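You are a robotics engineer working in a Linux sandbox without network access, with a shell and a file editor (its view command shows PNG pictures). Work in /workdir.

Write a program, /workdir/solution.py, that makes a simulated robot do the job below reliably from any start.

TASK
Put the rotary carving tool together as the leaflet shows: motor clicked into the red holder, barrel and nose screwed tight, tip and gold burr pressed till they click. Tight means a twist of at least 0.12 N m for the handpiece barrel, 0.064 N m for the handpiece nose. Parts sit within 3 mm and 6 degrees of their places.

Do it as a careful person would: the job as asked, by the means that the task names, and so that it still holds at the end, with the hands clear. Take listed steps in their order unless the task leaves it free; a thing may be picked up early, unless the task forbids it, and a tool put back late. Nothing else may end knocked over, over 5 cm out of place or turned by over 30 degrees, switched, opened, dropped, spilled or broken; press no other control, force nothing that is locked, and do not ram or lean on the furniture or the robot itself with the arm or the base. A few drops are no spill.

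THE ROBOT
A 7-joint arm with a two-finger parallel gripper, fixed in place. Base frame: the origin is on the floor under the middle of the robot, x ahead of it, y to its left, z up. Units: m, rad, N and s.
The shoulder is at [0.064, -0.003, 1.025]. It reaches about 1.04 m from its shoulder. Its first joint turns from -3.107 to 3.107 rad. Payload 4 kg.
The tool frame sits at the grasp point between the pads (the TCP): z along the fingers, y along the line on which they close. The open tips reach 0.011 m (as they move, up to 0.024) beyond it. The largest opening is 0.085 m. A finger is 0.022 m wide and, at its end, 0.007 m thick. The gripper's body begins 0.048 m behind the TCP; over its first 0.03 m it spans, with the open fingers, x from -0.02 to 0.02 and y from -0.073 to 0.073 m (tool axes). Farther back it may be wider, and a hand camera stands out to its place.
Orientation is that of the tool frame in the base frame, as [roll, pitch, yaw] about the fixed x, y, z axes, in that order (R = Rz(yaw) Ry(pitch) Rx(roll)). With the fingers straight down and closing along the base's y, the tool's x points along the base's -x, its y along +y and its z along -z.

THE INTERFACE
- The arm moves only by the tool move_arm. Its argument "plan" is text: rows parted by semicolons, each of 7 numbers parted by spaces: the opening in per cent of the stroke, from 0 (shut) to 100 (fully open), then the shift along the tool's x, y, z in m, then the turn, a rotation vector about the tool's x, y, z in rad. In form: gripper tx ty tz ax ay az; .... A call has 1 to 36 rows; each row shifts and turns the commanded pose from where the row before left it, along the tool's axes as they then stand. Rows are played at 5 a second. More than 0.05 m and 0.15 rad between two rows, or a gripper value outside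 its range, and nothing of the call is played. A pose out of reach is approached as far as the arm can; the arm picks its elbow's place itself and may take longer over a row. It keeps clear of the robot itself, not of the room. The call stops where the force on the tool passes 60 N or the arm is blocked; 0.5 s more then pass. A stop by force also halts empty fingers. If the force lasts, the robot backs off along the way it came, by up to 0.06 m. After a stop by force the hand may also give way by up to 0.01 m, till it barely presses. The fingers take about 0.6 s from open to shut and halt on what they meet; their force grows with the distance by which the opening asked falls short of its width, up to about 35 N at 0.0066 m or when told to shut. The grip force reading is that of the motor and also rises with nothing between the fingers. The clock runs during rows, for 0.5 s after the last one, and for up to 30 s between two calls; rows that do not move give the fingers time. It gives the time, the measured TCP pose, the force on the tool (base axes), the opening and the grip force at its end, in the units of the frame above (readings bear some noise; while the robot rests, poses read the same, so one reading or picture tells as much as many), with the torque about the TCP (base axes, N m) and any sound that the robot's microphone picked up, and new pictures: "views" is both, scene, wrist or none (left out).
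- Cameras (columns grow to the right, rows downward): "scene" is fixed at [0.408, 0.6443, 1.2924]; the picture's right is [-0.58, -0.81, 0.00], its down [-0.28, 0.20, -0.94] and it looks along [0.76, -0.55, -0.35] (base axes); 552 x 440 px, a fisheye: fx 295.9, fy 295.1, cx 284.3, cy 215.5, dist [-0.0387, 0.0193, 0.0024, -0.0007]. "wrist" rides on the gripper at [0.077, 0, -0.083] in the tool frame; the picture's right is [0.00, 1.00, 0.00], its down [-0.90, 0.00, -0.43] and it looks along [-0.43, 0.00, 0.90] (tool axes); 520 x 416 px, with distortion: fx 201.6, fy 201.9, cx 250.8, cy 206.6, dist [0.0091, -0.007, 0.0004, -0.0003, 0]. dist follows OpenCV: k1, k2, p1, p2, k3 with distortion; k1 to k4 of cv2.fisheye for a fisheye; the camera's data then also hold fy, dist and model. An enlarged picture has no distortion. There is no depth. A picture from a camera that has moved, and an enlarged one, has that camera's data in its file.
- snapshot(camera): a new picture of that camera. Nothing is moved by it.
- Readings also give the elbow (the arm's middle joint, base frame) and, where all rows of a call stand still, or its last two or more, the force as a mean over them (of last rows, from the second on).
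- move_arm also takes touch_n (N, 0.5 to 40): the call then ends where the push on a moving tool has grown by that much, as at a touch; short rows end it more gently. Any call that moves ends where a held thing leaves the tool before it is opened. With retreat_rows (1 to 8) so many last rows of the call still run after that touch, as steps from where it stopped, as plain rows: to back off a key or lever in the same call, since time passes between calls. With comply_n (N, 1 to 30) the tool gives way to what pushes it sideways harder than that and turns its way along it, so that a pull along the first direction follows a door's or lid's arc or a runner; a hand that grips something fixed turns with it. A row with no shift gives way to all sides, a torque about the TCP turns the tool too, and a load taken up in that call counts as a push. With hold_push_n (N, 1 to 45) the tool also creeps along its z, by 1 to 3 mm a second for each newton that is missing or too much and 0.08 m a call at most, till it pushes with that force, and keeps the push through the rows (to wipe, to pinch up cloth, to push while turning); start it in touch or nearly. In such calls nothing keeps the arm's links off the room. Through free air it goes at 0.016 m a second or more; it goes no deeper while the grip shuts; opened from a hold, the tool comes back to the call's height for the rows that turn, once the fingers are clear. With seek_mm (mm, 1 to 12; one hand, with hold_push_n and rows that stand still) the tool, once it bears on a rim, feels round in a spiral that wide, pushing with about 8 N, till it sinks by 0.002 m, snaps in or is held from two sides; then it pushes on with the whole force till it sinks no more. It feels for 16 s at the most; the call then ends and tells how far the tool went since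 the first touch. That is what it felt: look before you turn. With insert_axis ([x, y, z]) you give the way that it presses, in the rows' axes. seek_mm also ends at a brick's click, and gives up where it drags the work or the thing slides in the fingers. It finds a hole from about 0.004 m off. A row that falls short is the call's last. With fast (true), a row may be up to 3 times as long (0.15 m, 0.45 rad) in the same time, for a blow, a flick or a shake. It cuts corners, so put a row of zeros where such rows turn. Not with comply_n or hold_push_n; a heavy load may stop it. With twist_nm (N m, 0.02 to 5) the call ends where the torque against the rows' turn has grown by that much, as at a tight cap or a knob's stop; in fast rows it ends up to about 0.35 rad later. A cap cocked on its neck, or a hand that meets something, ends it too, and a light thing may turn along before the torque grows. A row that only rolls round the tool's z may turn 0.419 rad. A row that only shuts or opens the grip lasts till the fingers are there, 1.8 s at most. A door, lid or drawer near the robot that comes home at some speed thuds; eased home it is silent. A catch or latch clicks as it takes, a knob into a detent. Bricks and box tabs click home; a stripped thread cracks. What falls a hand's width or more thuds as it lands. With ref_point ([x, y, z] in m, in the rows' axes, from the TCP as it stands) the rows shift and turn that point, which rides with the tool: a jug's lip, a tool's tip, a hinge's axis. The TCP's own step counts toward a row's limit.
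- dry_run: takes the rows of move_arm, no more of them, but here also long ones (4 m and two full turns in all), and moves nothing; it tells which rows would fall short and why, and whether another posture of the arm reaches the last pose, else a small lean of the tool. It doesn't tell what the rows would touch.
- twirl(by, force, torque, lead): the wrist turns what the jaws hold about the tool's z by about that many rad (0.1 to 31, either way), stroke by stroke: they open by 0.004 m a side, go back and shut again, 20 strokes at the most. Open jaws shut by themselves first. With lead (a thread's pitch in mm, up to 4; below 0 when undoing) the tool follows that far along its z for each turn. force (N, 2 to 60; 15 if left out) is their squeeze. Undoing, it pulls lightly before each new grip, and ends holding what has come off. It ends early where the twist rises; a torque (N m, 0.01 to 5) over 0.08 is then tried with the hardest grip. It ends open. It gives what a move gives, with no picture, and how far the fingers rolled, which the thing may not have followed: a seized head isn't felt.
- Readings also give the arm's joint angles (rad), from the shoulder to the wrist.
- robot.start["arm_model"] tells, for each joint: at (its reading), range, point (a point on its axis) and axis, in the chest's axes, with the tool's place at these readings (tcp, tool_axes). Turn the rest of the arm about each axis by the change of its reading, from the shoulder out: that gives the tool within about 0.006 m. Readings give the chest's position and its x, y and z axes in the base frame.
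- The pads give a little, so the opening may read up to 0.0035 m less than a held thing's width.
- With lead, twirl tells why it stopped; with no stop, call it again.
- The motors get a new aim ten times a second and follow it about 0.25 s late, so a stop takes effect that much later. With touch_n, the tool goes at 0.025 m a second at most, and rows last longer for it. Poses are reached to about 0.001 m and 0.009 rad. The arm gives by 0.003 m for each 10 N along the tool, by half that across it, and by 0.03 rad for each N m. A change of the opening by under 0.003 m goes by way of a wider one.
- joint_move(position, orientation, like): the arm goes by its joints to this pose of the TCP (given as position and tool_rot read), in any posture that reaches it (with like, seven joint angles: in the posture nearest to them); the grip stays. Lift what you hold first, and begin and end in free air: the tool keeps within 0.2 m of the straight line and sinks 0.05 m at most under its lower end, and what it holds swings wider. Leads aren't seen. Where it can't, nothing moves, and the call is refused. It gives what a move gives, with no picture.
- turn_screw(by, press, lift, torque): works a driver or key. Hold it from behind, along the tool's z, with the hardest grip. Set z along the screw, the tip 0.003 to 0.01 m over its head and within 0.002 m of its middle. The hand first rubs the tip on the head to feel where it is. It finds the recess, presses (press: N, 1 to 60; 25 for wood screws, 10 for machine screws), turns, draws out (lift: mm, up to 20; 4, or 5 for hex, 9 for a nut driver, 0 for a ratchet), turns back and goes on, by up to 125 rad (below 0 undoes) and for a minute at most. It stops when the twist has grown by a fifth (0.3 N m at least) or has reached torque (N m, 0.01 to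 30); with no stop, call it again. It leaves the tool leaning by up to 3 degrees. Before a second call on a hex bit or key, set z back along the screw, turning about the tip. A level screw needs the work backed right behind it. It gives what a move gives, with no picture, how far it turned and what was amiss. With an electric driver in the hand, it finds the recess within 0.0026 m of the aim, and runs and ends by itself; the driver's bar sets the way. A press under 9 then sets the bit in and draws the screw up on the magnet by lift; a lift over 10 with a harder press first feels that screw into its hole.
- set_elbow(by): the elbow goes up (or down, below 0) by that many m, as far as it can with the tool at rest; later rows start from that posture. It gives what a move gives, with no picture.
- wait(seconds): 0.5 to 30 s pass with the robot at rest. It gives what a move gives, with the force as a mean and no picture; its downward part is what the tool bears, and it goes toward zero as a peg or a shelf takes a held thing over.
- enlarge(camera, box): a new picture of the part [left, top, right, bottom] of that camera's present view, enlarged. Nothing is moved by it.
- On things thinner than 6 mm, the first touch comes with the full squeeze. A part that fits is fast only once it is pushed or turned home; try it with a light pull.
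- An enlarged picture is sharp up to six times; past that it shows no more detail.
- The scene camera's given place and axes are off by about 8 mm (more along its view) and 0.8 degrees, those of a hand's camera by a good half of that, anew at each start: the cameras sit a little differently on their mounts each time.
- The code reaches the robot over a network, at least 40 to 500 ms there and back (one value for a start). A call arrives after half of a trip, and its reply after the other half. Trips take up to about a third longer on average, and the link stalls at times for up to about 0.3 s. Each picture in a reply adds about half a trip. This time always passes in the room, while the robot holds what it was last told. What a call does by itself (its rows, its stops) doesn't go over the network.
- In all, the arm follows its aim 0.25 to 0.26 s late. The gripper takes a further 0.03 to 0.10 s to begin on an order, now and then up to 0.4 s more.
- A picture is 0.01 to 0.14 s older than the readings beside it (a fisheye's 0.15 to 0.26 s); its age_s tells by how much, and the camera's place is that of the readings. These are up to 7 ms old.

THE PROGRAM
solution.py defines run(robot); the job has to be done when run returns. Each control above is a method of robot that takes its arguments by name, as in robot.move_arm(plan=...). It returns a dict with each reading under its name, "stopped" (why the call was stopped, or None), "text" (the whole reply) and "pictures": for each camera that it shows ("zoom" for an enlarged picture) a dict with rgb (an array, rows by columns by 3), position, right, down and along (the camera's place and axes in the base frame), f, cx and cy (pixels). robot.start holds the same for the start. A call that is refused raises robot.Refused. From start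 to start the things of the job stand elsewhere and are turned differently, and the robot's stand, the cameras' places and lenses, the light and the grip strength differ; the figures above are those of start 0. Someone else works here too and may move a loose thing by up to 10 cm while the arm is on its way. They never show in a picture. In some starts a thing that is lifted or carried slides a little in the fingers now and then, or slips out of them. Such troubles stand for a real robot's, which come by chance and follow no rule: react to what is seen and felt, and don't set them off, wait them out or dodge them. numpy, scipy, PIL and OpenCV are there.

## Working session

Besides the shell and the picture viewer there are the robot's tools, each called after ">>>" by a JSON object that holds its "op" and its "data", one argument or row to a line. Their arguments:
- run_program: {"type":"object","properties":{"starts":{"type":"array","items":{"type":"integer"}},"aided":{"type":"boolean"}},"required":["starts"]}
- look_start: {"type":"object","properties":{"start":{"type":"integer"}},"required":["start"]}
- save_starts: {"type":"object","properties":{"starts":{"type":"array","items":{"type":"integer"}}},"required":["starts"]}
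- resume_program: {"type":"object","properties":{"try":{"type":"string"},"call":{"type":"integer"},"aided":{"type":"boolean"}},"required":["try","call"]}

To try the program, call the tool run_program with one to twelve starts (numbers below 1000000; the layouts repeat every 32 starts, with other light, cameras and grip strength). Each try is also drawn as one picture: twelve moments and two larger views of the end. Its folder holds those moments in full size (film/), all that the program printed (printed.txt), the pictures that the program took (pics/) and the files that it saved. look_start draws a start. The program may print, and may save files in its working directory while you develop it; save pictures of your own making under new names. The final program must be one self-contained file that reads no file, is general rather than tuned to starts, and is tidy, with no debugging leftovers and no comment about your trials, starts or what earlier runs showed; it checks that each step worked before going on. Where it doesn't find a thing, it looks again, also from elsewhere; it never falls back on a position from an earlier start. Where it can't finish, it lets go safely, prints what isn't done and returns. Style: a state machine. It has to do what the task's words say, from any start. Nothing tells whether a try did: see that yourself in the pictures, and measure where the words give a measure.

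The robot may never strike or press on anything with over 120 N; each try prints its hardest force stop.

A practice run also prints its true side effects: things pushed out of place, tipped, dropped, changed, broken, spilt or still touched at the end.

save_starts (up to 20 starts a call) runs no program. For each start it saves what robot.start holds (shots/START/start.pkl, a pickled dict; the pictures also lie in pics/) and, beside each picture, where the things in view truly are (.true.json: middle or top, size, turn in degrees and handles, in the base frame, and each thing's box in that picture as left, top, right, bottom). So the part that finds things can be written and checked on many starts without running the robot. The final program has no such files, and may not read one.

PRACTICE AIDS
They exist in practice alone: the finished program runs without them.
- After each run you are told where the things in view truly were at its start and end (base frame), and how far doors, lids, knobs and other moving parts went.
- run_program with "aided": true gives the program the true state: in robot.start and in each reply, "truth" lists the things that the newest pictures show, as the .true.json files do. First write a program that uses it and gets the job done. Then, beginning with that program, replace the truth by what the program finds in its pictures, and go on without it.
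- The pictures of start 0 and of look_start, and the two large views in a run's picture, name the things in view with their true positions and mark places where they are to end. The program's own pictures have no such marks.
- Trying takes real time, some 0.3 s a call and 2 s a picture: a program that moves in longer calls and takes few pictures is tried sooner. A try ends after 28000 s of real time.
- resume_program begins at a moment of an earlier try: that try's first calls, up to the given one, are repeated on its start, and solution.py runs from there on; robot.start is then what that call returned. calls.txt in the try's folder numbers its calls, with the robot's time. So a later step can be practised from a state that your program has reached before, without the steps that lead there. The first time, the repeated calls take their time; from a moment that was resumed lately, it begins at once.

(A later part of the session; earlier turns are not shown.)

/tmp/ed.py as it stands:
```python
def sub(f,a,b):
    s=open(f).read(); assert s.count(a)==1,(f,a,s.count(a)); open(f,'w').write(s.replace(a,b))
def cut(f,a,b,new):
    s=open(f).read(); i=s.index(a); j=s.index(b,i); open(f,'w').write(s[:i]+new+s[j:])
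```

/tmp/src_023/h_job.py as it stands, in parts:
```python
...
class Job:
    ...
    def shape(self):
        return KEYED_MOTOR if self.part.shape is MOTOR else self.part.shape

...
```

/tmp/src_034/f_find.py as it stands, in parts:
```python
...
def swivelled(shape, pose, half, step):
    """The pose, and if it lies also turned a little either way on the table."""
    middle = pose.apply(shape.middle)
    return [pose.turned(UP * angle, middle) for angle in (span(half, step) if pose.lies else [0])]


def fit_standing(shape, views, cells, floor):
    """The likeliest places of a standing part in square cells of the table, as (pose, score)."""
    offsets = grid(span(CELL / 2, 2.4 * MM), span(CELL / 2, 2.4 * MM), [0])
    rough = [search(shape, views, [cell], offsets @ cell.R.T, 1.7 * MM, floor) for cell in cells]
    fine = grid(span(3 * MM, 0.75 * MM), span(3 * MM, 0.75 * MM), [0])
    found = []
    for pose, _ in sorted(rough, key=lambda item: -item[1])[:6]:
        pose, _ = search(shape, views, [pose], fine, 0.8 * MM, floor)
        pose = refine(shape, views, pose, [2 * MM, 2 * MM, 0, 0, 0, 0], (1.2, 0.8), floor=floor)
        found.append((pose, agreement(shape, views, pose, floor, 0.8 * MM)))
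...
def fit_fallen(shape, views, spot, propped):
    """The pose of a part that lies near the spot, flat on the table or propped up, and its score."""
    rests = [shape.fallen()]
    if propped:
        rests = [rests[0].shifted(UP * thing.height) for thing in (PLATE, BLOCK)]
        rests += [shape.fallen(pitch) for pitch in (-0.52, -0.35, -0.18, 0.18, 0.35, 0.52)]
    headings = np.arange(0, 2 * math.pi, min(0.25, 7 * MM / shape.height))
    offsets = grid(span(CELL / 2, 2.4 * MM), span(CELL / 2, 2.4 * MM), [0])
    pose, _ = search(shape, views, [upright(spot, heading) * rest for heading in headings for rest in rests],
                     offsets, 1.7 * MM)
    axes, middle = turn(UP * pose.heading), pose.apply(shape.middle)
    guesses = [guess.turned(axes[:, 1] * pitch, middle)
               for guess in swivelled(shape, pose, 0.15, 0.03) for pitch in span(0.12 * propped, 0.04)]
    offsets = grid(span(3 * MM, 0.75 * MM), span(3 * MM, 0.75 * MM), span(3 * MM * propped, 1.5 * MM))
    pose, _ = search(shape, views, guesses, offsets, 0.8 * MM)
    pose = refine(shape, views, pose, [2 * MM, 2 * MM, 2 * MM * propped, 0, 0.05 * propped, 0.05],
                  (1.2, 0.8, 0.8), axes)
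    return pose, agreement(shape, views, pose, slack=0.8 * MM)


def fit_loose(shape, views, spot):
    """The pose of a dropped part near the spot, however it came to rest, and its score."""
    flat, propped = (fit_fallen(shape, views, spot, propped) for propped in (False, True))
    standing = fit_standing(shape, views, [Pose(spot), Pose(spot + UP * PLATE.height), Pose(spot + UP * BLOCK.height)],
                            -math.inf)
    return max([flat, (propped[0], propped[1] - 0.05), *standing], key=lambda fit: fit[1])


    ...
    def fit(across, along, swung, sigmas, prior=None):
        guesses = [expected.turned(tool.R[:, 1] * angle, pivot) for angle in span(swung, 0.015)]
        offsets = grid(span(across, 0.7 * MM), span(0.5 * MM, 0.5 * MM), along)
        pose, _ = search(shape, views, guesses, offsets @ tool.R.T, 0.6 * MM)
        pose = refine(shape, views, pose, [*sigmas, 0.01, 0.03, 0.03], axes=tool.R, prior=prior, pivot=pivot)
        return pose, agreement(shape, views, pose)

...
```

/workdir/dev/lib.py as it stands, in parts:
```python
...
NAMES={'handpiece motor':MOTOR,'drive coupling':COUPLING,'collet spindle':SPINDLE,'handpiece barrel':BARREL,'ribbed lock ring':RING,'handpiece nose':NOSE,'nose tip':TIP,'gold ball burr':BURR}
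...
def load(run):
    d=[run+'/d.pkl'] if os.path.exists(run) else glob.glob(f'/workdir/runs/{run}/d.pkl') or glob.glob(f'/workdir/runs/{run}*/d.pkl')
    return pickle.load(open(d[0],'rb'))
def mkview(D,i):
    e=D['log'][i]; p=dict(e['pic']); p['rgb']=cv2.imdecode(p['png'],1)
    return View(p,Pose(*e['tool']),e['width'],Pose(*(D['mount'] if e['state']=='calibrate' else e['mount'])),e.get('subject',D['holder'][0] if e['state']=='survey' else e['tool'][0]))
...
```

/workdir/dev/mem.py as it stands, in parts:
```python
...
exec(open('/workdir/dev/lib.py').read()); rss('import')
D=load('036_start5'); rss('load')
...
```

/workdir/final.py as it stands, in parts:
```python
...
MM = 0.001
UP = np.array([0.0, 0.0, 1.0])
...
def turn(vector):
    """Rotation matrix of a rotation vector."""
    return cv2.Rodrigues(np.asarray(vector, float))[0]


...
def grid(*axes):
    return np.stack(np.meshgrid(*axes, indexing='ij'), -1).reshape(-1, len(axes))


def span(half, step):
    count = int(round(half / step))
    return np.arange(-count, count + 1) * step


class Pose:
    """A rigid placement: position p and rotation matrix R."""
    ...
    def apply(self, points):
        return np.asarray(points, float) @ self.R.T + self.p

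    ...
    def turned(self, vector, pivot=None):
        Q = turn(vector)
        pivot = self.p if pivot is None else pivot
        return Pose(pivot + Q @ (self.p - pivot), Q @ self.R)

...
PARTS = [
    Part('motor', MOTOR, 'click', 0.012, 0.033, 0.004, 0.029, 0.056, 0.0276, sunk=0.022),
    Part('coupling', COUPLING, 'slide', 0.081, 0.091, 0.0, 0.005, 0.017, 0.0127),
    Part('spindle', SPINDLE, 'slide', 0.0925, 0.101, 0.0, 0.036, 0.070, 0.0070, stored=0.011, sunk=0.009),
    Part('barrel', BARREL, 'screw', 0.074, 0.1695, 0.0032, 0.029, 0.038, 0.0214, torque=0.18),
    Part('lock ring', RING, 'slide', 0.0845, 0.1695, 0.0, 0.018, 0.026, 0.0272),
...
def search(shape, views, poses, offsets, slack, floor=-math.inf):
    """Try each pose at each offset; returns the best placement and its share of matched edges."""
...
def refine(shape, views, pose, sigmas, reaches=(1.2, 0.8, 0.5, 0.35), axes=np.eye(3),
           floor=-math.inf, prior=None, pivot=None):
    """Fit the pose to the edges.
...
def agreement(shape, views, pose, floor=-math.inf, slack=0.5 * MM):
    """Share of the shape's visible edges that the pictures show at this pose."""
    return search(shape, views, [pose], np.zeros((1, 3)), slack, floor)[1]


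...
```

View /tmp/v.png

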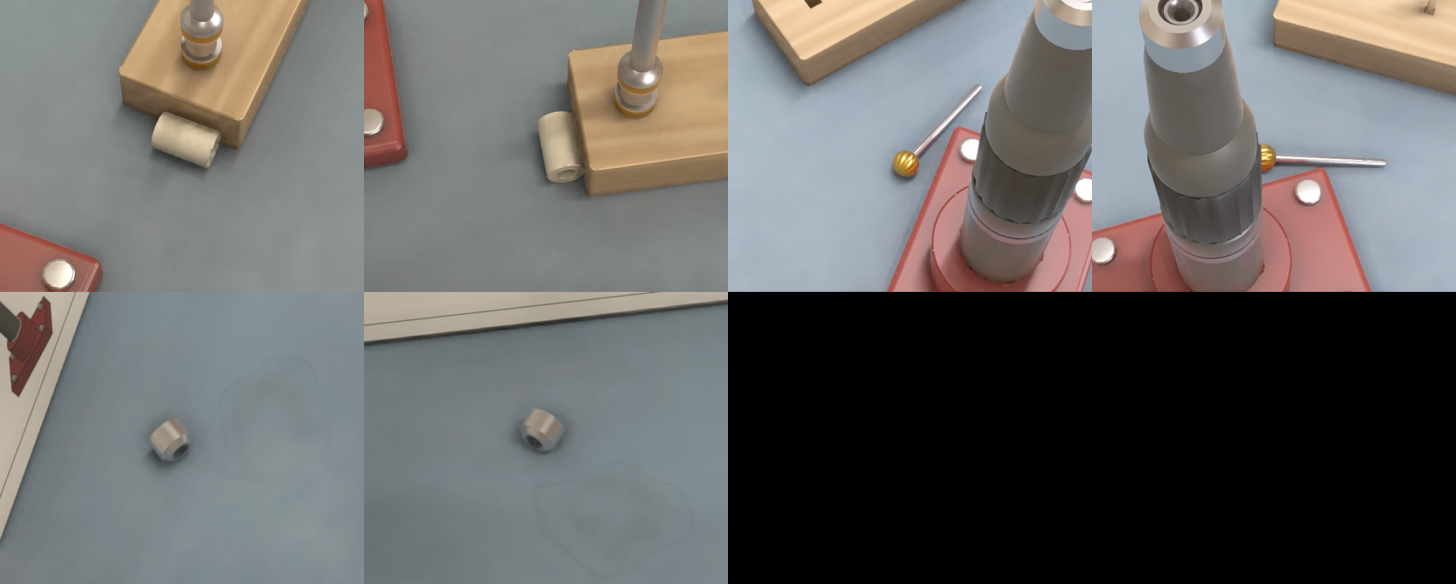

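```bash
cd /workdir && cp -r src /tmp/src_040 && python3 - <<'E'
exec(open('/tmp/ed.py').read())
f='src/f_find.py'
cut(f,'''    axes, middle = turn(UP * pose.heading), pose.apply(shape.middle)
''','''

def fit_loose''','''    middle = pose.apply(shape.middle)
    offsets = grid(span(3 * MM, 0.75 * MM), span(3 * MM, 0.75 * MM), span(3 * MM * propped, 1.5 * MM))
    fits = []
    for rough in (pose, pose.turned(UP * math.pi, middle)):
        axes = turn(UP * rough.heading)
        guesses = [guess.turned(axes[:, 1] * pitch, middle)
                   for guess in swivelled(shape, rough, 0.3, 0.04) for pitch in span(0.12 * propped, 0.04)]
        fine, _ = search(shape, views, guesses, offsets, 0.8 * MM)
        fine = refine(shape, views, fine, [2 * MM, 2 * MM, 2 * MM * propped, 0, 0.05 * propped, 0.05],
                      (1.2, 0.8, 0.5), axes)
        fits.append((fine, agreement(shape, views, fine)))
    return max(fits, key=lambda fit: fit[1])
''')
E
cat > dev/t24.py <<'E'
exec(open('/workdir/dev/lib.py').read())
import re
for run in sys.argv[1:]:
  D=load(run); L=D['log']; H=[i for i,e in enumerate(L) if e['state']=='hunt']; seen=set()
  for k in range(0,len(H),3):
    ids=H[k:k+3]; part=[p for p in PARTS if p.name==L[ids[0]]['part']][0]
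    t=L[ids[-1]]['truth'].get(list(NAMES)[PARTS.index(part)]); spot=np.array(L[ids[0]]['subject']); spot[2]=D['holder'][0][2]
    if not t or np.linalg.norm((spot-t['centre'])[:2])>.035 or t['centre'][2]>.79 or t['centre'][2]<.7 or part in seen: continue
    seen.add(part); V=[mkview(D,i) for i in ids]; shape=part.shape; out=[]; t0=time.time()
    for propped in (False,True):
      pose,sc=fit_fallen(shape,V,spot,propped); 
      out.append('%.2f h %4.0f err %s'%(sc,math.degrees(pose.heading),np.round((pose.apply(shape.middle)-t['centre'])*1e3,1)))
    st=max(fit_standing(shape,V,[Pose(spot)],-1),key=lambda f:f[1])
    print(run,part.name,'tilt',t['tilt'],'yaw',t['yaw'],out,'stand %.2f %.2f'%(st[1],agreement(shape,V,st[0])),'%.0f s'%(time.time()-t0),flush=True)
E
python3 dev/t24.py 040_start116 040_start112 040_start114 & python3 dev/t24.py 040_start118 036_start4 036_start5 036_start6 032_start1 032_start4 032_start6 032_start8; wait
```

```text
040_start118 spindle tilt 113 yaw -100.0 ['0.28 h  -27 err [ 10.4   1.4 -11.9]', '0.61 h  -16 err [-0.6 -0.   0. ]'] stand 0.19 0.13 31 s
040_start116 spindle tilt 73 yaw -137.0 ['0.21 h  172 err [ 0.3  3.6 -9. ]', '0.51 h -179 err [ 0.5 -0.3 -0.8]'] stand 0.13 0.10 32 s
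040_start118 lock ring tilt 90 yaw -174.0 ['0.50 h  -84 err [-0.3 -0.4 -0.4]', '0.50 h  -85 err [-0.3 -0.4 -0.4]'] stand 0.14 0.10 17 s
040_start116 tip tilt 90 yaw -121.0 ['0.40 h  150 err [ 0.2 -0.4  0.6]', '0.44 h  150 err [ 0.4 -0.  -0.3]'] stand 0.33 0.23 16 s
040_start112 coupling tilt 90 yaw -92.0 ['0.41 h  178 err [-0.7 -0.2  0.5]', '0.42 h  178 err [-0.6 -0.2  0.2]'] stand 0.22 0.16 15 s
040_start118 gold burr tilt 86 yaw -79.0 ['0.53 h -167 err [ 0.4 -0.5  0.5]', '0.53 h -167 err [ 0.5 -0.5  0.3]'] stand 0.13 0.10 19 s
040_start114 spindle tilt 94 yaw -14.0 ['0.52 h   79 err [-0.2 -0.1  0.1]', '0.53 h   79 err [-0.2 -0.1  0.2]'] stand 0.15 0.11 32 s
036_start4 motor tilt 90 yaw -72.0 ['0.55 h   19 err [-0.4  0.3 -0.1]', '0.55 h   18 err [-0.5  0.3  0.3]'] stand 0.06 0.05 32 s
036_start4 lock ring tilt 90 yaw -90.0 ['0.49 h  180 err [-0.1  0.3 -0.4]', '0.50 h  180 err [0.2 0.2 0.1]'] stand 0.15 0.12 15 s
040_start114 barrel tilt 96 yaw 52.0 ['0.56 h  -35 err [-0.3  0.2  0.4]', '0.55 h  -35 err [-0.3  0.2  0.3]'] stand 0.16 0.13 22 s
036_start5 lock ring tilt 90 yaw 76.0 ['0.53 h  166 err [-0.2  0.3 -0.5]', '0.52 h  166 err [ 0.2 -0.   0.1]'] stand 0.16 0.13 16 s
040_start114 lock ring tilt 90 yaw -78.0 ['0.49 h -168 err [-0.4  0.2 -0.3]', '0.51 h -168 err [-0.1  0.3  0.2]'] stand 0.15 0.12 15 s
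036_start5 nose tilt 98 yaw -74.0 ['0.58 h -176 err [0.2 0.6 0.4]', '0.59 h -176 err [ 0.3  0.5 -0.1]'] stand 0.16 0.12 19 s
040_start114 gold burr tilt 86 yaw 153.0 ['0.35 h   72 err [-0.   0.3  0.6]', '0.40 h   71 err [-0.6  0.5  1.3]'] stand 0.16 0.13 16 s
036_start6 barrel tilt 0 yaw 61.0 ['0.11 h  107 err [  2.7  -6.3 -11.8]', '0.13 h  -67 err [ 2.  -4.9 -6. ]'] stand 0.58 0.54 20 s
036_start6 nose tilt 98 yaw -125.0 ['0.57 h  156 err [-0.6  0.   0.5]', '0.58 h  156 err [-0.4 -0.  -0.1]'] stand 0.12 0.08 19 s
032_start1 barrel tilt 96 yaw 38.0 ['0.55 h  128 err [-0.3 -0.5  0.2]', '0.56 h  128 err [-0.3 -0.5  0.4]'] stand 0.15 0.11 22 s
032_start4 spindle tilt 96 yaw 92.0 ['0.33 h -180 err [-0.8  0.3  3. ]', '0.28 h -178 err [-0.6  1.7  3.7]'] stand 0.12 0.08 30 s
032_start6 spindle tilt 94 yaw 3.0 ['0.51 h  107 err [ 0.4 -0.1  0.2]', '0.51 h  107 err [ 0.4 -0.1  0.2]'] stand 0.12 0.06 30 s
032_start8 tip tilt 90 yaw -168.0 ['0.43 h  -77 err [ 0.2 -0.4  0.7]', '0.34 h    5 err [ 0.3  1.5 -0.1]'] stand 0.31 0.22 13 s
```

```bash
cd /workdir && ls && wc -l src/*.py && cat src/h_job.py
```

```text
dev
final.py
pics
runs
shots
solution.py
src
start0
  122 src/a_geom.py
  271 src/b_shapes.py
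  185 src/c_view.py
  162 src/d_arm.py
   61 src/e_eye.py
  208 src/f_find.py
  204 src/g_scene.py
  480 src/h_job.py
 1693 total


# ---------------------------------------------------------------- the state machine

class Trouble(Exception):
    """The job cannot go on."""


class Job:
    """Each state is a method that does its work, checks it and returns the next state."""

    CLEAR = 0.10            # height over the table above which nothing loose stands
    HOVER = CLEAR + 0.028   # the TCP's height that keeps the fingers above that
    HIGH = 0.31             # the TCP's height for surveys
    SLACK = 0.016           # how much wider than a part the fingers come down
    WIDE = 0.06             # an opening that leaves the view of the stack free
    SEEN = 0.27             # least score of a part in a close-up
    HOME = 2 * MM           # a part this near to its seat is home

    def __init__(self, robot):
        self.robot = robot
        self.arm = Arm(robot)
        self.eye = Eye(robot, self.arm)
        self.holder = None
        self.scene = None
        self.touched = False    # whether the height of the scene has been felt
        self.part = PARTS[0]
        self.spots = []         # where to look for it if it has fallen
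        self.plan = None        # how to grasp it
        self.views = []         # close-ups of the part on the table
        self.held = None        # the part's pose in the tool frame
        self.origin = None      # where the held part was taken from
        self.fast = False       # whether the part has clicked or come tight
        self.tries = collections.Counter()

    def run(self):
        state = self.find_holder
        try:
            while state:
                state = state()
        except (Trouble, self.robot.Refused) as trouble:
            self.give_up(trouble)

    def count(self, what, limit):
        """Note one more attempt at something for the present part; returns the earlier ones."""
        self.tries[self.part, what] += 1
        if self.tries[self.part, what] > limit:
            raise Trouble(f'could not {what} ({self.part.name})')
        return self.tries[self.part, what] - 1

    # -- moving about

    def travel(self, goal, opening=None):
        """Go up, over everything on the table and down to the goal; set the opening on the way."""
        arm, scene = self.arm, self.scene
        drop = max(self.HOVER - self.CLEAR, np.linalg.norm(self.held.p) if self.held else 0.0)
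        stack = scene.built if self.held else PARTS[:len(scene.built) + 1]
        levels = np.maximum.accumulate([self.CLEAR + drop, stack_height(stack) + 0.012 + drop,
                                        goal.p[2] - scene.table]) + scene.table
        for level in levels:
            if level > arm.tool.p[2] + 3 * MM and not arm.move(arm.within_reach(Pose(arm.tool.p, arm.aim), level)):
                return False
        if opening is not None:
            arm.opening = opening
        return (all(arm.hang(pose, levels[-1]) for pose in (arm.tool, goal) if pose.lies)
                and arm.move(arm.within_reach(goal, levels[-1])) and arm.move(goal, step=0.025, rest=4))

    def viewpoint(self, point, height, yaw, lean=0.0, aside=0.0, below=0.0):
        """The reachable pose nearest to this way of looking at the point."""
        poses = (self.eye.pose_to_see(point, height, yaw + change, lean + more, aside, below)
                 for more in (0, 0.15, 0.3) for change in sorted(span(1.5, 0.1), key=abs))
        pose = next(filter(self.arm.reaches, poses), None)
        if pose is None:
            raise Trouble('a place to look from is out of reach')
        return pose

    def overview(self, yaw):
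        """Go high up, to where the camera sees the whole table."""
        scene = self.scene
        pose = self.viewpoint(scene.holder.p, scene.table + self.HIGH, scene.frame.yaw + yaw, 0.15, 0, 0.35)
        self.travel(pose, STROKE)

    # -- planning

    def plan_fitting(self, part, held):
        """The best tool pose that puts the part, held like this, on its seat; or None."""
        poses = tool_poses(part, held, self.scene.on_axis(part.seat))
        above = poses[0].p[2] + part.entry - part.seat + 0.012
        return choose(self.arm, poses, part.width + self.SLACK, self.scene.obstacles(None, part), above)

    def plan_grasp(self, part, stack, gone=None):
        """The best way to take the part, if possible so that it can be fitted; or None."""
        scene, place = self.scene, self.scene.places[part]
        if place.lies:
            found = side_grasps(part, place)
            makeshift = sorted((pose for pose, _ in found),
                               key=lambda pose: np.linalg.norm(pose.p - place.apply(part.shape.middle)))
            final = [pose for pose, free in found if free and self.plan_fitting(part, pose.inverse() * place)]
        else:
            makeshift, final = [], [grasp_pose(part, place, yaw, lean) for yaw, lean in grid(YAWS, LEANS)]
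        obstacles = scene.obstacles(stack, part, gone)
        for poses, width in ((final, part.width), (makeshift, 2 * part.shape.radius)):
            for opening in (width + self.SLACK, width + self.SLACK / 2):
                pose = choose(self.arm, poses, opening, obstacles, scene.table + self.HOVER)
                if pose:
                    return Grasp(grip_frame(part, place).inverse() * pose, opening, poses is final)
        return None

    def plan_over_stack(self, place, opening):
        """The best upright tool pose for taking the part at this place on the stack; or None."""
        poses = [grasp_pose(self.part, place, yaw) for yaw in YAWS]
        return choose(self.arm, poses, opening, self.scene.obstacles(None, self.part), poses[0].p[2] + 0.03)

    # -- the part at hand

    def look_at(self, pose, margin):
        shape = self.part.shape
        return self.eye.close_up(pose.apply([UP * 0, UP * shape.height]), shape.radius + margin)

    def look_at_ends(self, pose):
        """A close-up of each end of a long part, or one of a short part."""
        shape = self.part.shape
        if shape.height < 0.04:
            return [self.look_at(pose, 0.012)]
        return [self.eye.close_up(pose.apply([UP * low, UP * (low + 0.015)]), shape.radius + 0.008)
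                for low in (0.0, shape.height - 0.015)]

    def locate(self, views, place, within):
        return fit_on_table(self.part, views, place, within, self.scene.floor(self.part, place))

    def close_on_part(self, anywhere=False):
        """Shut the fingers; if what they hold is not as wide as the part, open them again."""
        arm, part, opening = self.arm, self.part, self.arm.opening
        arm.grip(0.0)
        least, most = (2 * MM, 2 * part.shape.radius) if anywhere else (part.width - 3.8 * MM, part.width)
        if least < arm.width < most + 2 * MM:
            return True
        arm.grip(opening)
        return False

    def is_holding(self):
        return self.arm.width > 1.5 * MM

    def nearest_tool_for(self, pose):
        return min(tool_poses(self.part, self.held, pose),
                   key=lambda tool: np.linalg.norm(turn_vector(tool.R @ self.arm.aim.T)))

    def depth(self):
        """How far the held part's foot is above its seat."""
        return self.arm.tool.apply(self.held.p)[2] - self.scene.table - self.part.seat

    def has_clicked(self):
        return self.part.fastening == 'click' and 'snap' in self.arm.heard

    def lower(self):
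        """Push the held part lightly down till it rests; tells whether that is on its seat or thread."""
        for _ in range(6):
            before = self.depth()
            self.arm.push(6, 1.2 + (before - self.part.play) / 0.016)
            if self.depth() < self.part.play + 0.7 * MM or before - self.depth() < MM:
                break
        return self.has_clicked() or self.depth() < self.part.play + self.HOME

    def let_go(self, opening):
        self.arm.push(1, 1.2)
        self.arm.grip(opening)
        self.held = None

    def leave_at(self, place):
        """Lower the held part till the table bears it, and let go."""
        self.arm.push(4, 4.4)
        self.scene.places[self.part] = place
        self.let_go(self.part.width + self.SLACK)

    def put_down(self):
        """Set the held part back into its hole, or on a free spot; a fallen one across the arm's way."""
        part, scene, arm, origin = self.part, self.scene, self.arm, self.origin
        spot = origin.p if part.stored and not origin.lies else scene.free_spot(part)
        rest = upright([0, 0, 0], origin.heading) * part.shape.fallen() if origin.lies else Pose([0, 0, 0])
        rest = Pose(rest.p, turn(swing(origin.axis, rest.axis)) @ origin.R)
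        across = [yaw for yaw in YAWS if abs(math.sin(yaw + origin.heading - arm.bearing(spot))) > 0.85]
        poses = [upright(spot, yaw) * rest * self.held.inverse() for yaw in (across if origin.lies else YAWS)]
        goal = choose(arm, poses, part.width + self.SLACK, scene.obstacles(scene.built, part),
                      scene.table + self.HOVER) or min(poses, key=arm.stretch)
        self.travel(goal.shifted(UP * 0.035))
        arm.settle(goal.shifted(UP * 0.025), self.held.p)
        self.leave_at(goal * self.held)

    # -- states: getting to know the scene

    def find_holder(self):
        arm = self.arm
        for bearing, reach in ((0, 0.42), (0.3, 0.48), (-0.3, 0.48), (0.9, 0.42), (-0.9, 0.42)):
            point = arm.shoulder + upright([0, 0, 0], bearing).apply([reach, 0, 0.07])
            arm.move(Pose(point, hand_down(bearing - 0.35)), rest=4)
            for guess in red_patches(self.eye.close_up(arm.tool.p, 1.0))[:4]:
                self.holder, score = match_holder(self.eye.close_up(guess, 0.075), guess)
                if score > 0.5:
                    return self.calibrate
        raise Trouble('the red holder is not to be seen')

    def calibrate(self):
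        """Find the camera's true mount from looks at the holder from all round."""
        self.count('calibrate the camera', 2)
        middle = self.holder.p + 0.02 * UP
        views = []
        for yaw, lean, height, aside in ((-0.9, 0, 0.19, 0.6), (-0.5, 0, 0.19, -0.6), (-0.5, 0.3, 0.13, 0),
                                         (-1.7, 0, 0.13, 0), (-3.0, -0.25, 0.14, 0), (-4.5, 0, 0.13, 0),
                                         (-5.6, 0, 0.23, 0)):
            self.arm.move(self.viewpoint(middle, self.holder.p[2] + height,
                                         self.arm.bearing(middle) + yaw, lean, aside), rest=4)
            views.append(self.eye.close_up(middle, 0.058))
        mount, holder = fit_mount(views, self.eye.mount, self.holder)
        if np.median([agreement(HOLDER, [view], holder) for view in views]) < 0.5:
            return self.find_holder
        self.eye.mount = mount
        self.scene = Scene(holder, self.arm.shoulder)
        return self.survey

    def survey(self):
        """Find all loose things; each further survey for a part looks from other sides."""
        scene = self.scene
        attempt = self.count('find the part', 8)
        views = []
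        for yaw in ((0.4, -0.4), (-0.9, 0.9), (-0.2, -1.6))[attempt % 3]:
            self.overview(yaw)
            views.append(self.eye.mosaic(scene.area(), 2.8))
        sure = scene.update(views, self.part) > scene.SURE
        spots = [] if sure else scene.new_spots(views)
        self.spots = [spot for spot in spots if scene.misses(self.part, spot) <= attempt // 3][:3]
        return self.hunt

    def hunt(self):
        """Look from three sides at a spot where something is new: the part may have fallen there."""
        part, scene = self.part, self.scene
        if not self.spots:
            if part not in scene.places:
                return self.inspect if self.tries[part, 'line the part up'] else self.survey
            return self.make_room if self.touched else self.touch
        spot, views = self.spots.pop(0), []
        height = scene.table + max(self.HOVER, stack_height(scene.built)) + 0.04
        for yaw in (-1.2, 1.2, 0):
            self.travel(self.viewpoint(spot, height, scene.frame.yaw + yaw), STROKE)
            views.append(self.eye.close_up(spot + 0.01 * UP, CELL / 2 + part.shape.height / 2))
        pose, score = fit_loose(part.shape, views, spot)
        if score > self.SEEN and colour_fit(part.shape, views, pose, scene.table) > 0.4:
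            scene.places[part], self.spots = pose, []
        else:
            scene.doubts.append((part, spot))
        return self.hunt

    def touch(self):
        """Feel the holder's top, since pictures leave the camera's height a little open."""
        scene, arm, opening = self.scene, self.arm, 0.029
        self.touched = True
        top = scene.on_axis(HOLDER.height).p
        poses = [Pose(top + UP * (finger_reach(opening) + 8 * MM), hand_down(yaw)) for yaw in YAWS]
        goal = choose(arm, poses, opening, scene.obstacles(None), scene.table + self.HOVER)
        if goal and self.travel(goal, opening):
            arm.push(4, 2.4)
            error = arm.tool.p[2] - finger_reach(arm.width) - top[2]
            if arm.force[2] > 1.5 and abs(error) < 3 * MM:
                scene.lift(error)
                self.eye.mount = self.eye.mount.shifted(-UP * error)
        return self.make_room

    def make_room(self):
        """Go on with the leaflet, but first move a part that is in the way or that would get shut in."""
        scene = self.scene
        self.part = due = PARTS[len(scene.built)]
        blocked = due in scene.places and not self.plan_grasp(due, scene.built)
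        for step, part in enumerate(PARTS):
            if part is due or part not in scene.places or part.stored or self.tries[part, 'set the part down']:
                continue
            wanted = self.plan_grasp(due, scene.built, part) if blocked else not self.plan_grasp(part, PARTS[:step])
            if wanted and self.plan_grasp(part, scene.built):
                self.part = part
                break
        return self.approach

    # -- states: fetching a part

    def approach(self):
        """Hover over the part in a stance that is clear of the rest, and look closely."""
        part, scene = self.part, self.scene
        self.count('get near the part', 14)
        if self.arm.is_flipped():
            self.overview(-0.4)
            self.arm.unflip()
        self.plan = part in scene.places and self.plan_grasp(part, scene.built)
        if not self.plan:
            self.count('find room for the fingers', 3)
            return self.survey
        place = scene.places[part]
        goal = grip_frame(part, place) * self.plan.stance
        if not self.travel(goal.shifted(UP * (scene.table + self.HOVER - goal.p[2])), self.plan.opening):
            return self.survey
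        self.views = [self.look_at(place, 0.022)]
        scene.places[part], score = self.locate(self.views, place, 0.009)
        if score < self.SEEN or colour_fit(part.shape, self.views, scene.places[part], scene.table) < 0.4:
            scene.doubts.append((part, place.p))
            return self.survey
        return self.grasp

    def grasp(self):
        """Come down around the part, look again, correct and shut the fingers."""
        part, scene, arm = self.part, self.scene, self.arm
        self.count('grasp the part', 10)
        place = scene.places[part]
        goal = grip_frame(part, place) * self.plan.stance
        arm.move(goal.shifted(UP * (arm.tool.p[2] - goal.p[2])))
        if not arm.move(goal.shifted(UP * 3 * MM), step=0.005, rest=3, touch_n=4):
            return self.survey
        view = self.look_at(place, 0.008)
        place, _ = self.locate(self.views + [view], place, 1.2 * MM)
        if agreement(part.shape, [view], place, scene.floor(part, place)) < self.SEEN:
            return self.survey
        arm.settle(grip_frame(part, place) * self.plan.stance, tolerance=0.6 * MM)
        if not self.close_on_part(anywhere=not self.plan.final):
            return self.survey
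        place = arm.tool * between_pads(arm.tool.inverse() * place)
        self.origin, _ = self.locate([self.look_at(place, 0.008)], place, 1.2 * MM)
        self.held = arm.tool.inverse() * self.origin
        del scene.places[part]
        return self.lift

    def lift(self):
        """Raise the part a little; if it has slid to a narrower place, put it back for a new hold."""
        arm, width = self.arm, self.arm.width
        arm.shift(UP * 0.025, step=0.006)
        if not self.is_holding():
            return self.recover
        if abs(arm.width - width) > 2 * MM:
            self.leave_at(self.origin)
            return self.approach
        return self.carry

    def carry(self):
        """Bring the part over the stack, if it is due and held so that it can be fitted."""
        part = self.part
        goal = part is PARTS[len(self.scene.built)] and self.plan.final and self.plan_fitting(part, self.held)
        if not goal:
            return self.set_down
        arrived = self.travel(goal.shifted(UP * (part.entry - part.seat + 0.012)))
        if not self.is_holding():
            return self.recover
        return self.align if arrived else self.set_down

    def set_down(self):
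        """Put the part where it can be taken in a better way."""
        self.count('set the part down', 4)
        self.put_down()
        return self.make_room

    # -- states: fitting a part

    def align(self):
        """Measure how the part sits in the fingers and bring it into line with its seat."""
        part, scene, arm = self.part, self.scene, self.arm
        attempt = self.count('line the part up', 14)
        expected = arm.tool * self.held
        pose, score = fit_held(part.keyed, self.look_at_ends(expected), expected)
        if not self.is_holding():
            return self.recover
        if score < self.SEEN:
            arm.shift(UP * 0.01, rest=3)
            return self.set_down if attempt % 3 == 2 else self.align
        self.held = arm.tool.inverse() * pose
        arm.settle(self.nearest_tool_for(scene.on_axis(part.entry + 3 * MM)), self.held.p)
        return self.insert if self.is_holding() else self.recover

    def insert(self):
        """Lower the part onto its seat; where it comes to bear on a rim, feel for the way in."""
        part, arm = self.part, self.arm
        arm.heard = ''
        home = self.lower()
        if not home and self.is_holding():
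            arm.push(5, 1.0, seek_mm=3)
            home = self.lower()
        if not self.is_holding():
            return self.recover
        if not home:
            return self.draw_out
        self.fast = part.fastening == 'slide'
        if self.fast or arm.tool.lies:
            return self.release
        return self.press if part.fastening == 'click' else self.screw

    def draw_out(self):
        """Take the part off the stack to line it up anew; every third time, also for a new hold."""
        part = self.part
        self.arm.shift(UP * (part.entry - part.seat + 0.008 - self.depth()), step=0.006, rest=3)
        return self.set_down if self.count('get the part in', 8) % 3 == 2 else self.align

    def press(self):
        """Push harder and harder till it clicks; a leaning hand first takes a new, upright hold."""
        arm = self.arm
        for force in (12, 18, 25, 34):
            slides = self.depth() < -1.5 * MM
            if self.has_clicked() or slides or math.pi - arm.tool.tilt > 0.12:
                break
            arm.push(force, 1.6)
        return self.release

    def screw(self):
        part, scene, arm = self.part, self.scene, self.arm
        self.let_go(part.width + 0.008)
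        arm.settle(grasp_pose(part, scene.on_axis(part.seat + part.play), split_hand(arm.aim)[0]))
        for _ in range(4):
            arm.twirl(by=25, force=20, torque=part.torque, lead=1.0)
            if arm.stopped:
                break
        self.fast = 'rose to the torque' in (arm.stopped or '')
        return self.release

    def release(self):
        arm = self.arm
        if self.held:
            self.let_go(self.part.width + self.SLACK)
        self.fast = self.fast or self.has_clicked()
        arm.shift(UP * 0.012, step=0.004)
        if arm.tool.lies:
            return self.inspect
        arm.grip(self.WIDE, rest=3)
        return self.verify

    def inspect(self):
        """Bring the open hand from elsewhere to where it sees the part's seat."""
        goal = self.plan_over_stack(self.scene.on_axis(self.part.seat + 0.012), self.WIDE)
        return self.verify if goal and self.travel(goal, self.WIDE) else self.survey

    def verify(self):
        """Look whether the part is home; if it is on the stack but not fast, take hold of it again."""
        part, scene, arm = self.part, self.scene, self.arm
        seat = scene.on_axis(part.seat)
        pose, score = fit_on_stack(part, self.look_at(seat, 0.012), seat)
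        if score < self.SEEN:
            return self.survey
        if self.fast and pose.p[2] - seat.p[2] < self.HOME:
            scene.built.append(part)
            self.fast = False
            if part is PARTS[-1]:
                return self.finish
            self.part = PARTS[len(scene.built)]
            return self.approach
        attempt = self.count('get the part home', 7)
        arm.opening = part.width + self.SLACK
        arm.settle(grasp_pose(part, pose, split_hand(arm.aim)[0]))
        if not self.close_on_part():
            return self.survey
        self.held = between_pads(arm.tool.inverse() * pose)
        return self.draw_out if attempt % 2 and part.fastening != 'screw' else self.insert

    # -- states: troubles and the end

    def recover(self):
        """The part has left the fingers: let things come to rest and look for it."""
        self.held = None
        self.fast = False
        self.arm.grip(self.part.width + self.SLACK)
        return self.survey

    def finish(self):
        self.overview(-0.4)
        print('The carving tool is put together.')

    def give_up(self, trouble):
        done = self.scene.built if self.scene else ()
        print(f'Stopped: {trouble}. Not done:', ', '.join(part.name for part in PARTS if part not in done))
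        try:
            if self.held:
                self.put_down()
            if self.scene:
                self.overview(-0.4)
        except (Trouble, self.robot.Refused) as further:
            print(f'The hand could not get clear: {further}')


def run(robot):
    Job(robot).run()
```

```bash
cd /workdir && cat src/g_scene.py
```

```text
# ---------------------------------------------------------------- the scene

class Scene:
    """Where the holder, the leaflet, the block and the parts are."""

    DEPTH, WIDTH = 0.24, 0.288      # half sizes of the searched area around the holder
    FOUND = 0.2                     # least score of a thing in a survey
    SURE = 0.36                     # under this score a part may as well have fallen over

    def __init__(self, holder, shoulder):
        self.holder = holder
        self.table = holder.p[2]
        away = holder.R[:, 1] * np.sign(holder.R[:, 1] @ (holder.p - shoulder))
        self.frame = upright(holder.p, math.atan2(away[1], away[0]))
        self.leaflet = self.frame * Pose([0.17, 0, 0])
        self.block = None
        self.places = {}
        self.built = []
        self.doubts = []        # (part, point) where a close look did not show the part
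        self.first_views = []

    def lift(self, height):
        """Correct the height of everything."""
        self.table += height
        for pose in (self.holder, self.frame, self.leaflet, self.block, *self.places.values()):
            if pose:
                pose.p[2] += height

    def area(self):
        return self.frame.apply(grid([-self.DEPTH, self.DEPTH], [-self.WIDTH, self.WIDTH], [0, 0.05]))

    def on_axis(self, height):
        return self.holder.shifted(UP * height)

    def floor(self, part, pose):
        """Below this height the block hides the part at this pose."""
        return self.table + BLOCK.height + MM if part.stored and not pose.lies else -math.inf

    def find_leaflet(self, views):
        offsets = grid(span(0.08, 2.5 * MM), span(0.07, 2.5 * MM), [0]) @ self.frame.R.T
        guesses = [(self.frame * Pose([0.21, 0, 0])).turned(UP * a) for a in span(0.21, 0.014)]
        pose, score = search(LEAFLET, views, guesses, offsets, 2.5 * MM)
        if score > self.FOUND:
            self.leaflet = pose

    def find_block(self, views, hole):
        offsets = grid(span(4 * MM, MM), span(4 * MM, MM), [0])
        guesses = [upright([hole[0], hole[1], self.table], yaw) * Pose([BLOCK_PITCH, 0, 0])
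                   for yaw in np.arange(0, 2 * math.pi, 0.03)]
        self.block, _ = search(BLOCK, views, guesses, offsets, 1.5 * MM)

    def is_table_around(self, views, point):
        """Whether some of a circle around the point has the colour of the table around the holder."""
        around = circle_edge(self.holder.p, 0.075, 48)[0]
        points = circle_edge(np.array([point[0], point[1], self.table]), 0.035, 24)[0]
        for view in views:
            ratio = np.log((view.colours(points) + 5) / (np.median(view.colours(around), axis=0) + 5))
            alike = (np.ptp(ratio, axis=1) < 0.22) & (np.abs(ratio.mean(1)) < 0.6)
            if np.mean(alike & view.shows(points)) > 0.2:
                return True
        return False

    def is_on_table(self, views, point):
        before, along = self.leaflet.local(point)[:2]
        return (before < 0.01 or abs(along) > LEAFLET.side[1] / 2) and self.is_table_around(views, point)

    def misses(self, part, point):
        """How often a close look has not shown the part at this point."""
        return sum(other is part and np.linalg.norm(there - point) < 0.015 for other, there in self.doubts)

    def sightings(self, views, part):
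        """Where the part may stand, as (score, part, pose)."""
        middles = grid(span(self.DEPTH, CELL), span(self.WIDTH, CELL), [part.stored])
        cells = [self.frame * Pose(middle) for middle in middles]
        found = []
        for pose, score in fit_standing(part.shape, views, cells, self.floor(part, cells[0])):
            score *= 0.5 + 0.5 * colour_fit(part.shape, views, pose, self.table)
            score *= 0.5 ** self.misses(part, pose.p)
            beside_plate = (np.abs(self.holder.local(pose.p)[:2]) > np.abs(PLATE.corner[:2]) + 2 * MM).any()
            if score > self.FOUND and beside_plate and self.is_on_table(views, pose.p):
                found.append((score, part, pose))
        return found

    def update(self, views, wanted):
        """Find the leaflet, the standing parts and the block anew; returns the wanted part's score."""
        self.first_views = self.first_views or [copy.copy(view) for view in views]
        self.find_leaflet(views)
        found = [(0.0, part, pose) for part, pose in self.places.items() if part is not wanted]
        found += [sighting for part in PARTS[len(self.built):] for sighting in self.sightings(views, part)]
        self.places, scores = {}, {}
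        for score, part, pose in sorted(found, key=lambda sighting: -sighting[0]):
            if part not in self.places and not any(overlap(part.shape, pose, other.shape, there)
                                                   for other, there in self.places.items()):
                self.places[part], scores[part] = pose, score
        holes = [pose.p for part, pose in self.places.items() if part.stored and not pose.lies]
        if holes:
            self.find_block(views, holes[0])
        return scores.get(wanted, 0.0)

    def new_spots(self, views):
        """Places on the table, beside the holder, that show edges which the first survey did not."""
        news = []
        for view in views:
            nearest = min(self.first_views, key=lambda first: np.linalg.norm(first.camera.p - view.camera.p))
            news.append(view.since(nearest, self.frame))
        return [spot for spot in busy_spots(news, self.frame, self.DEPTH, self.WIDTH)
                if np.linalg.norm(spot - self.holder.p) > HOLDER.radius and self.is_on_table(views, spot)]

    def obstacles(self, stack, *skip):
        """Points on all but the parts to skip; stack: the parts to count as built, or None for no holder."""
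        things = [(PLATE, self.holder), (LEAFLET, self.leaflet)]
        things += [(part.shape, pose) for part, pose in self.places.items()
                   if part not in skip and part not in (stack or ())]
        if stack is not None:
            things += [(HOLDER, self.holder)] + [(part.shape, self.on_axis(part.seat)) for part in stack]
        if self.block:
            things += [(BLOCK, self.block), (TAPER_BURR, self.block)]
        return np.concatenate([pose.apply(shape.surface()) for shape, pose in things])

    def free_spot(self, part):
        """The place on the near side of the holder that is farthest from all but this part."""
        obstacles = self.obstacles(self.built, part)[:, :2]
        spots = [self.frame.apply(turn(UP * angle) @ [-away, 0, 0])
                 for away, angle in grid([0.11, 0.14, 0.17], span(1.2, 0.15))]
        return max(spots, key=lambda spot: np.linalg.norm(obstacles - spot[:2], axis=1).min())


# ---------------------------------------------------------------- choosing hand poses

YAWS = np.arange(0, 2 * math.pi, 0.13)
LEANS = span(0.48, 0.08)


@dataclass
class Grasp:
    stance: Pose            # the tool's pose in the part's grip frame
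    opening: float
    final: bool             # whether the part can be fitted in this hold


def pinch(part, point, R, aside, back):
    """Tool pose that has the point between the pads, so far off their middle and back from their end."""
    return Pose(point - R @ [aside, 0, finger_reach(part.width) - back], R)


def grasp_pose(part, place, yaw, lean=0.0):
    """Tool pose that holds the standing part at its grip height."""
    aside = float(np.clip(0.025 * lean, -6 * MM, 6 * MM))      # toward the pads' lower corner
    height = part.grip + PAD_PIVOT * math.cos(lean) + (PAD_HALF - abs(aside)) * abs(math.sin(lean))
    return pinch(part, place.apply(UP * height), hand_down(yaw, lean), aside, PAD_PIVOT)


def side_grasps(part, place):
    """Tool poses that pinch a fallen part clear of the ground, each with whether it leaves the foot free."""
    ground = place.apply(part.shape.surface())[:, 2].min()
    heights = np.arange(2 * MM, part.shape.height - MM, 2 * MM)
    found = []
    for side, lean, aside in grid([0, math.pi], LEANS[::2], span(6 * MM, 6 * MM)):
        R = hand_down(place.heading + side, lean)
        corners = np.outer([-PAD_HALF - aside, PAD_HALF - aside], R[:, 0])
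        for height in heights:
            point = place.apply(UP * height)
            back = min((point[2] + corners[:, 2].min() - ground - MM) / math.cos(lean), 9 * MM)
            lowest = height + ((corners + back * R[:, 2]) @ place.axis).min()
            if back > 3 * MM:
                found.append((pinch(part, point, R, aside, back), part.grip <= lowest and height <= part.hold))
    return found


def grip_frame(part, place):
    """A level frame at the part's grip that follows the part over the table."""
    return upright(place.apply(UP * (part.grip + PAD_PIVOT)), place.heading)


def tool_poses(part, held, pose):
    """Tool poses that put the held part at the standing pose, for the turns about its axis that fit."""
    step = math.pi / 3 if part.shape is MOTOR else math.pi / 24
    return [pose.turned(UP * yaw) * held.inverse() for yaw in np.arange(0, 2 * math.pi - 0.01, step)]


def clearance(pose, opening, obstacles):
    """Least distance between the hand and the obstacles on the way straight down to the pose."""
    near = obstacles[np.linalg.norm((obstacles - pose.p)[:, :2], axis=1) < (0.42 if pose.lies else 0.25)]
    boxes = np.concatenate([hand_boxes(opening), WRIST_BOXES])
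    wrist = min(pose.apply(grid(*box.T))[:, 2].min() for box in WRIST_BOXES) - obstacles[:, 2].min()
    return min(box_distance(boxes, pose.local(near - UP * rise)).min(initial=wrist - 0.010)
               for rise in (0, 0.025, 0.05))


def choose(arm, poses, opening, obstacles, above):
    """The pose that is in reach, also at the height `above`, clear, upright and soon reached."""
    options = [(arm.effort(pose), pose) for pose in poses
               if arm.reaches(pose) and arm.reaches(pose.shifted(UP * (above - pose.p[2])))]
    least, best = math.inf, None
    for cost, pose in sorted(options, key=lambda option: option[0]):
        if cost >= least:
            break
        gap = clearance(pose, opening, obstacles)
        cost += 100 * max(0.0, 0.016 - gap)
        if gap > 2 * MM and cost < least:
            least, best = cost, pose
    return best
```

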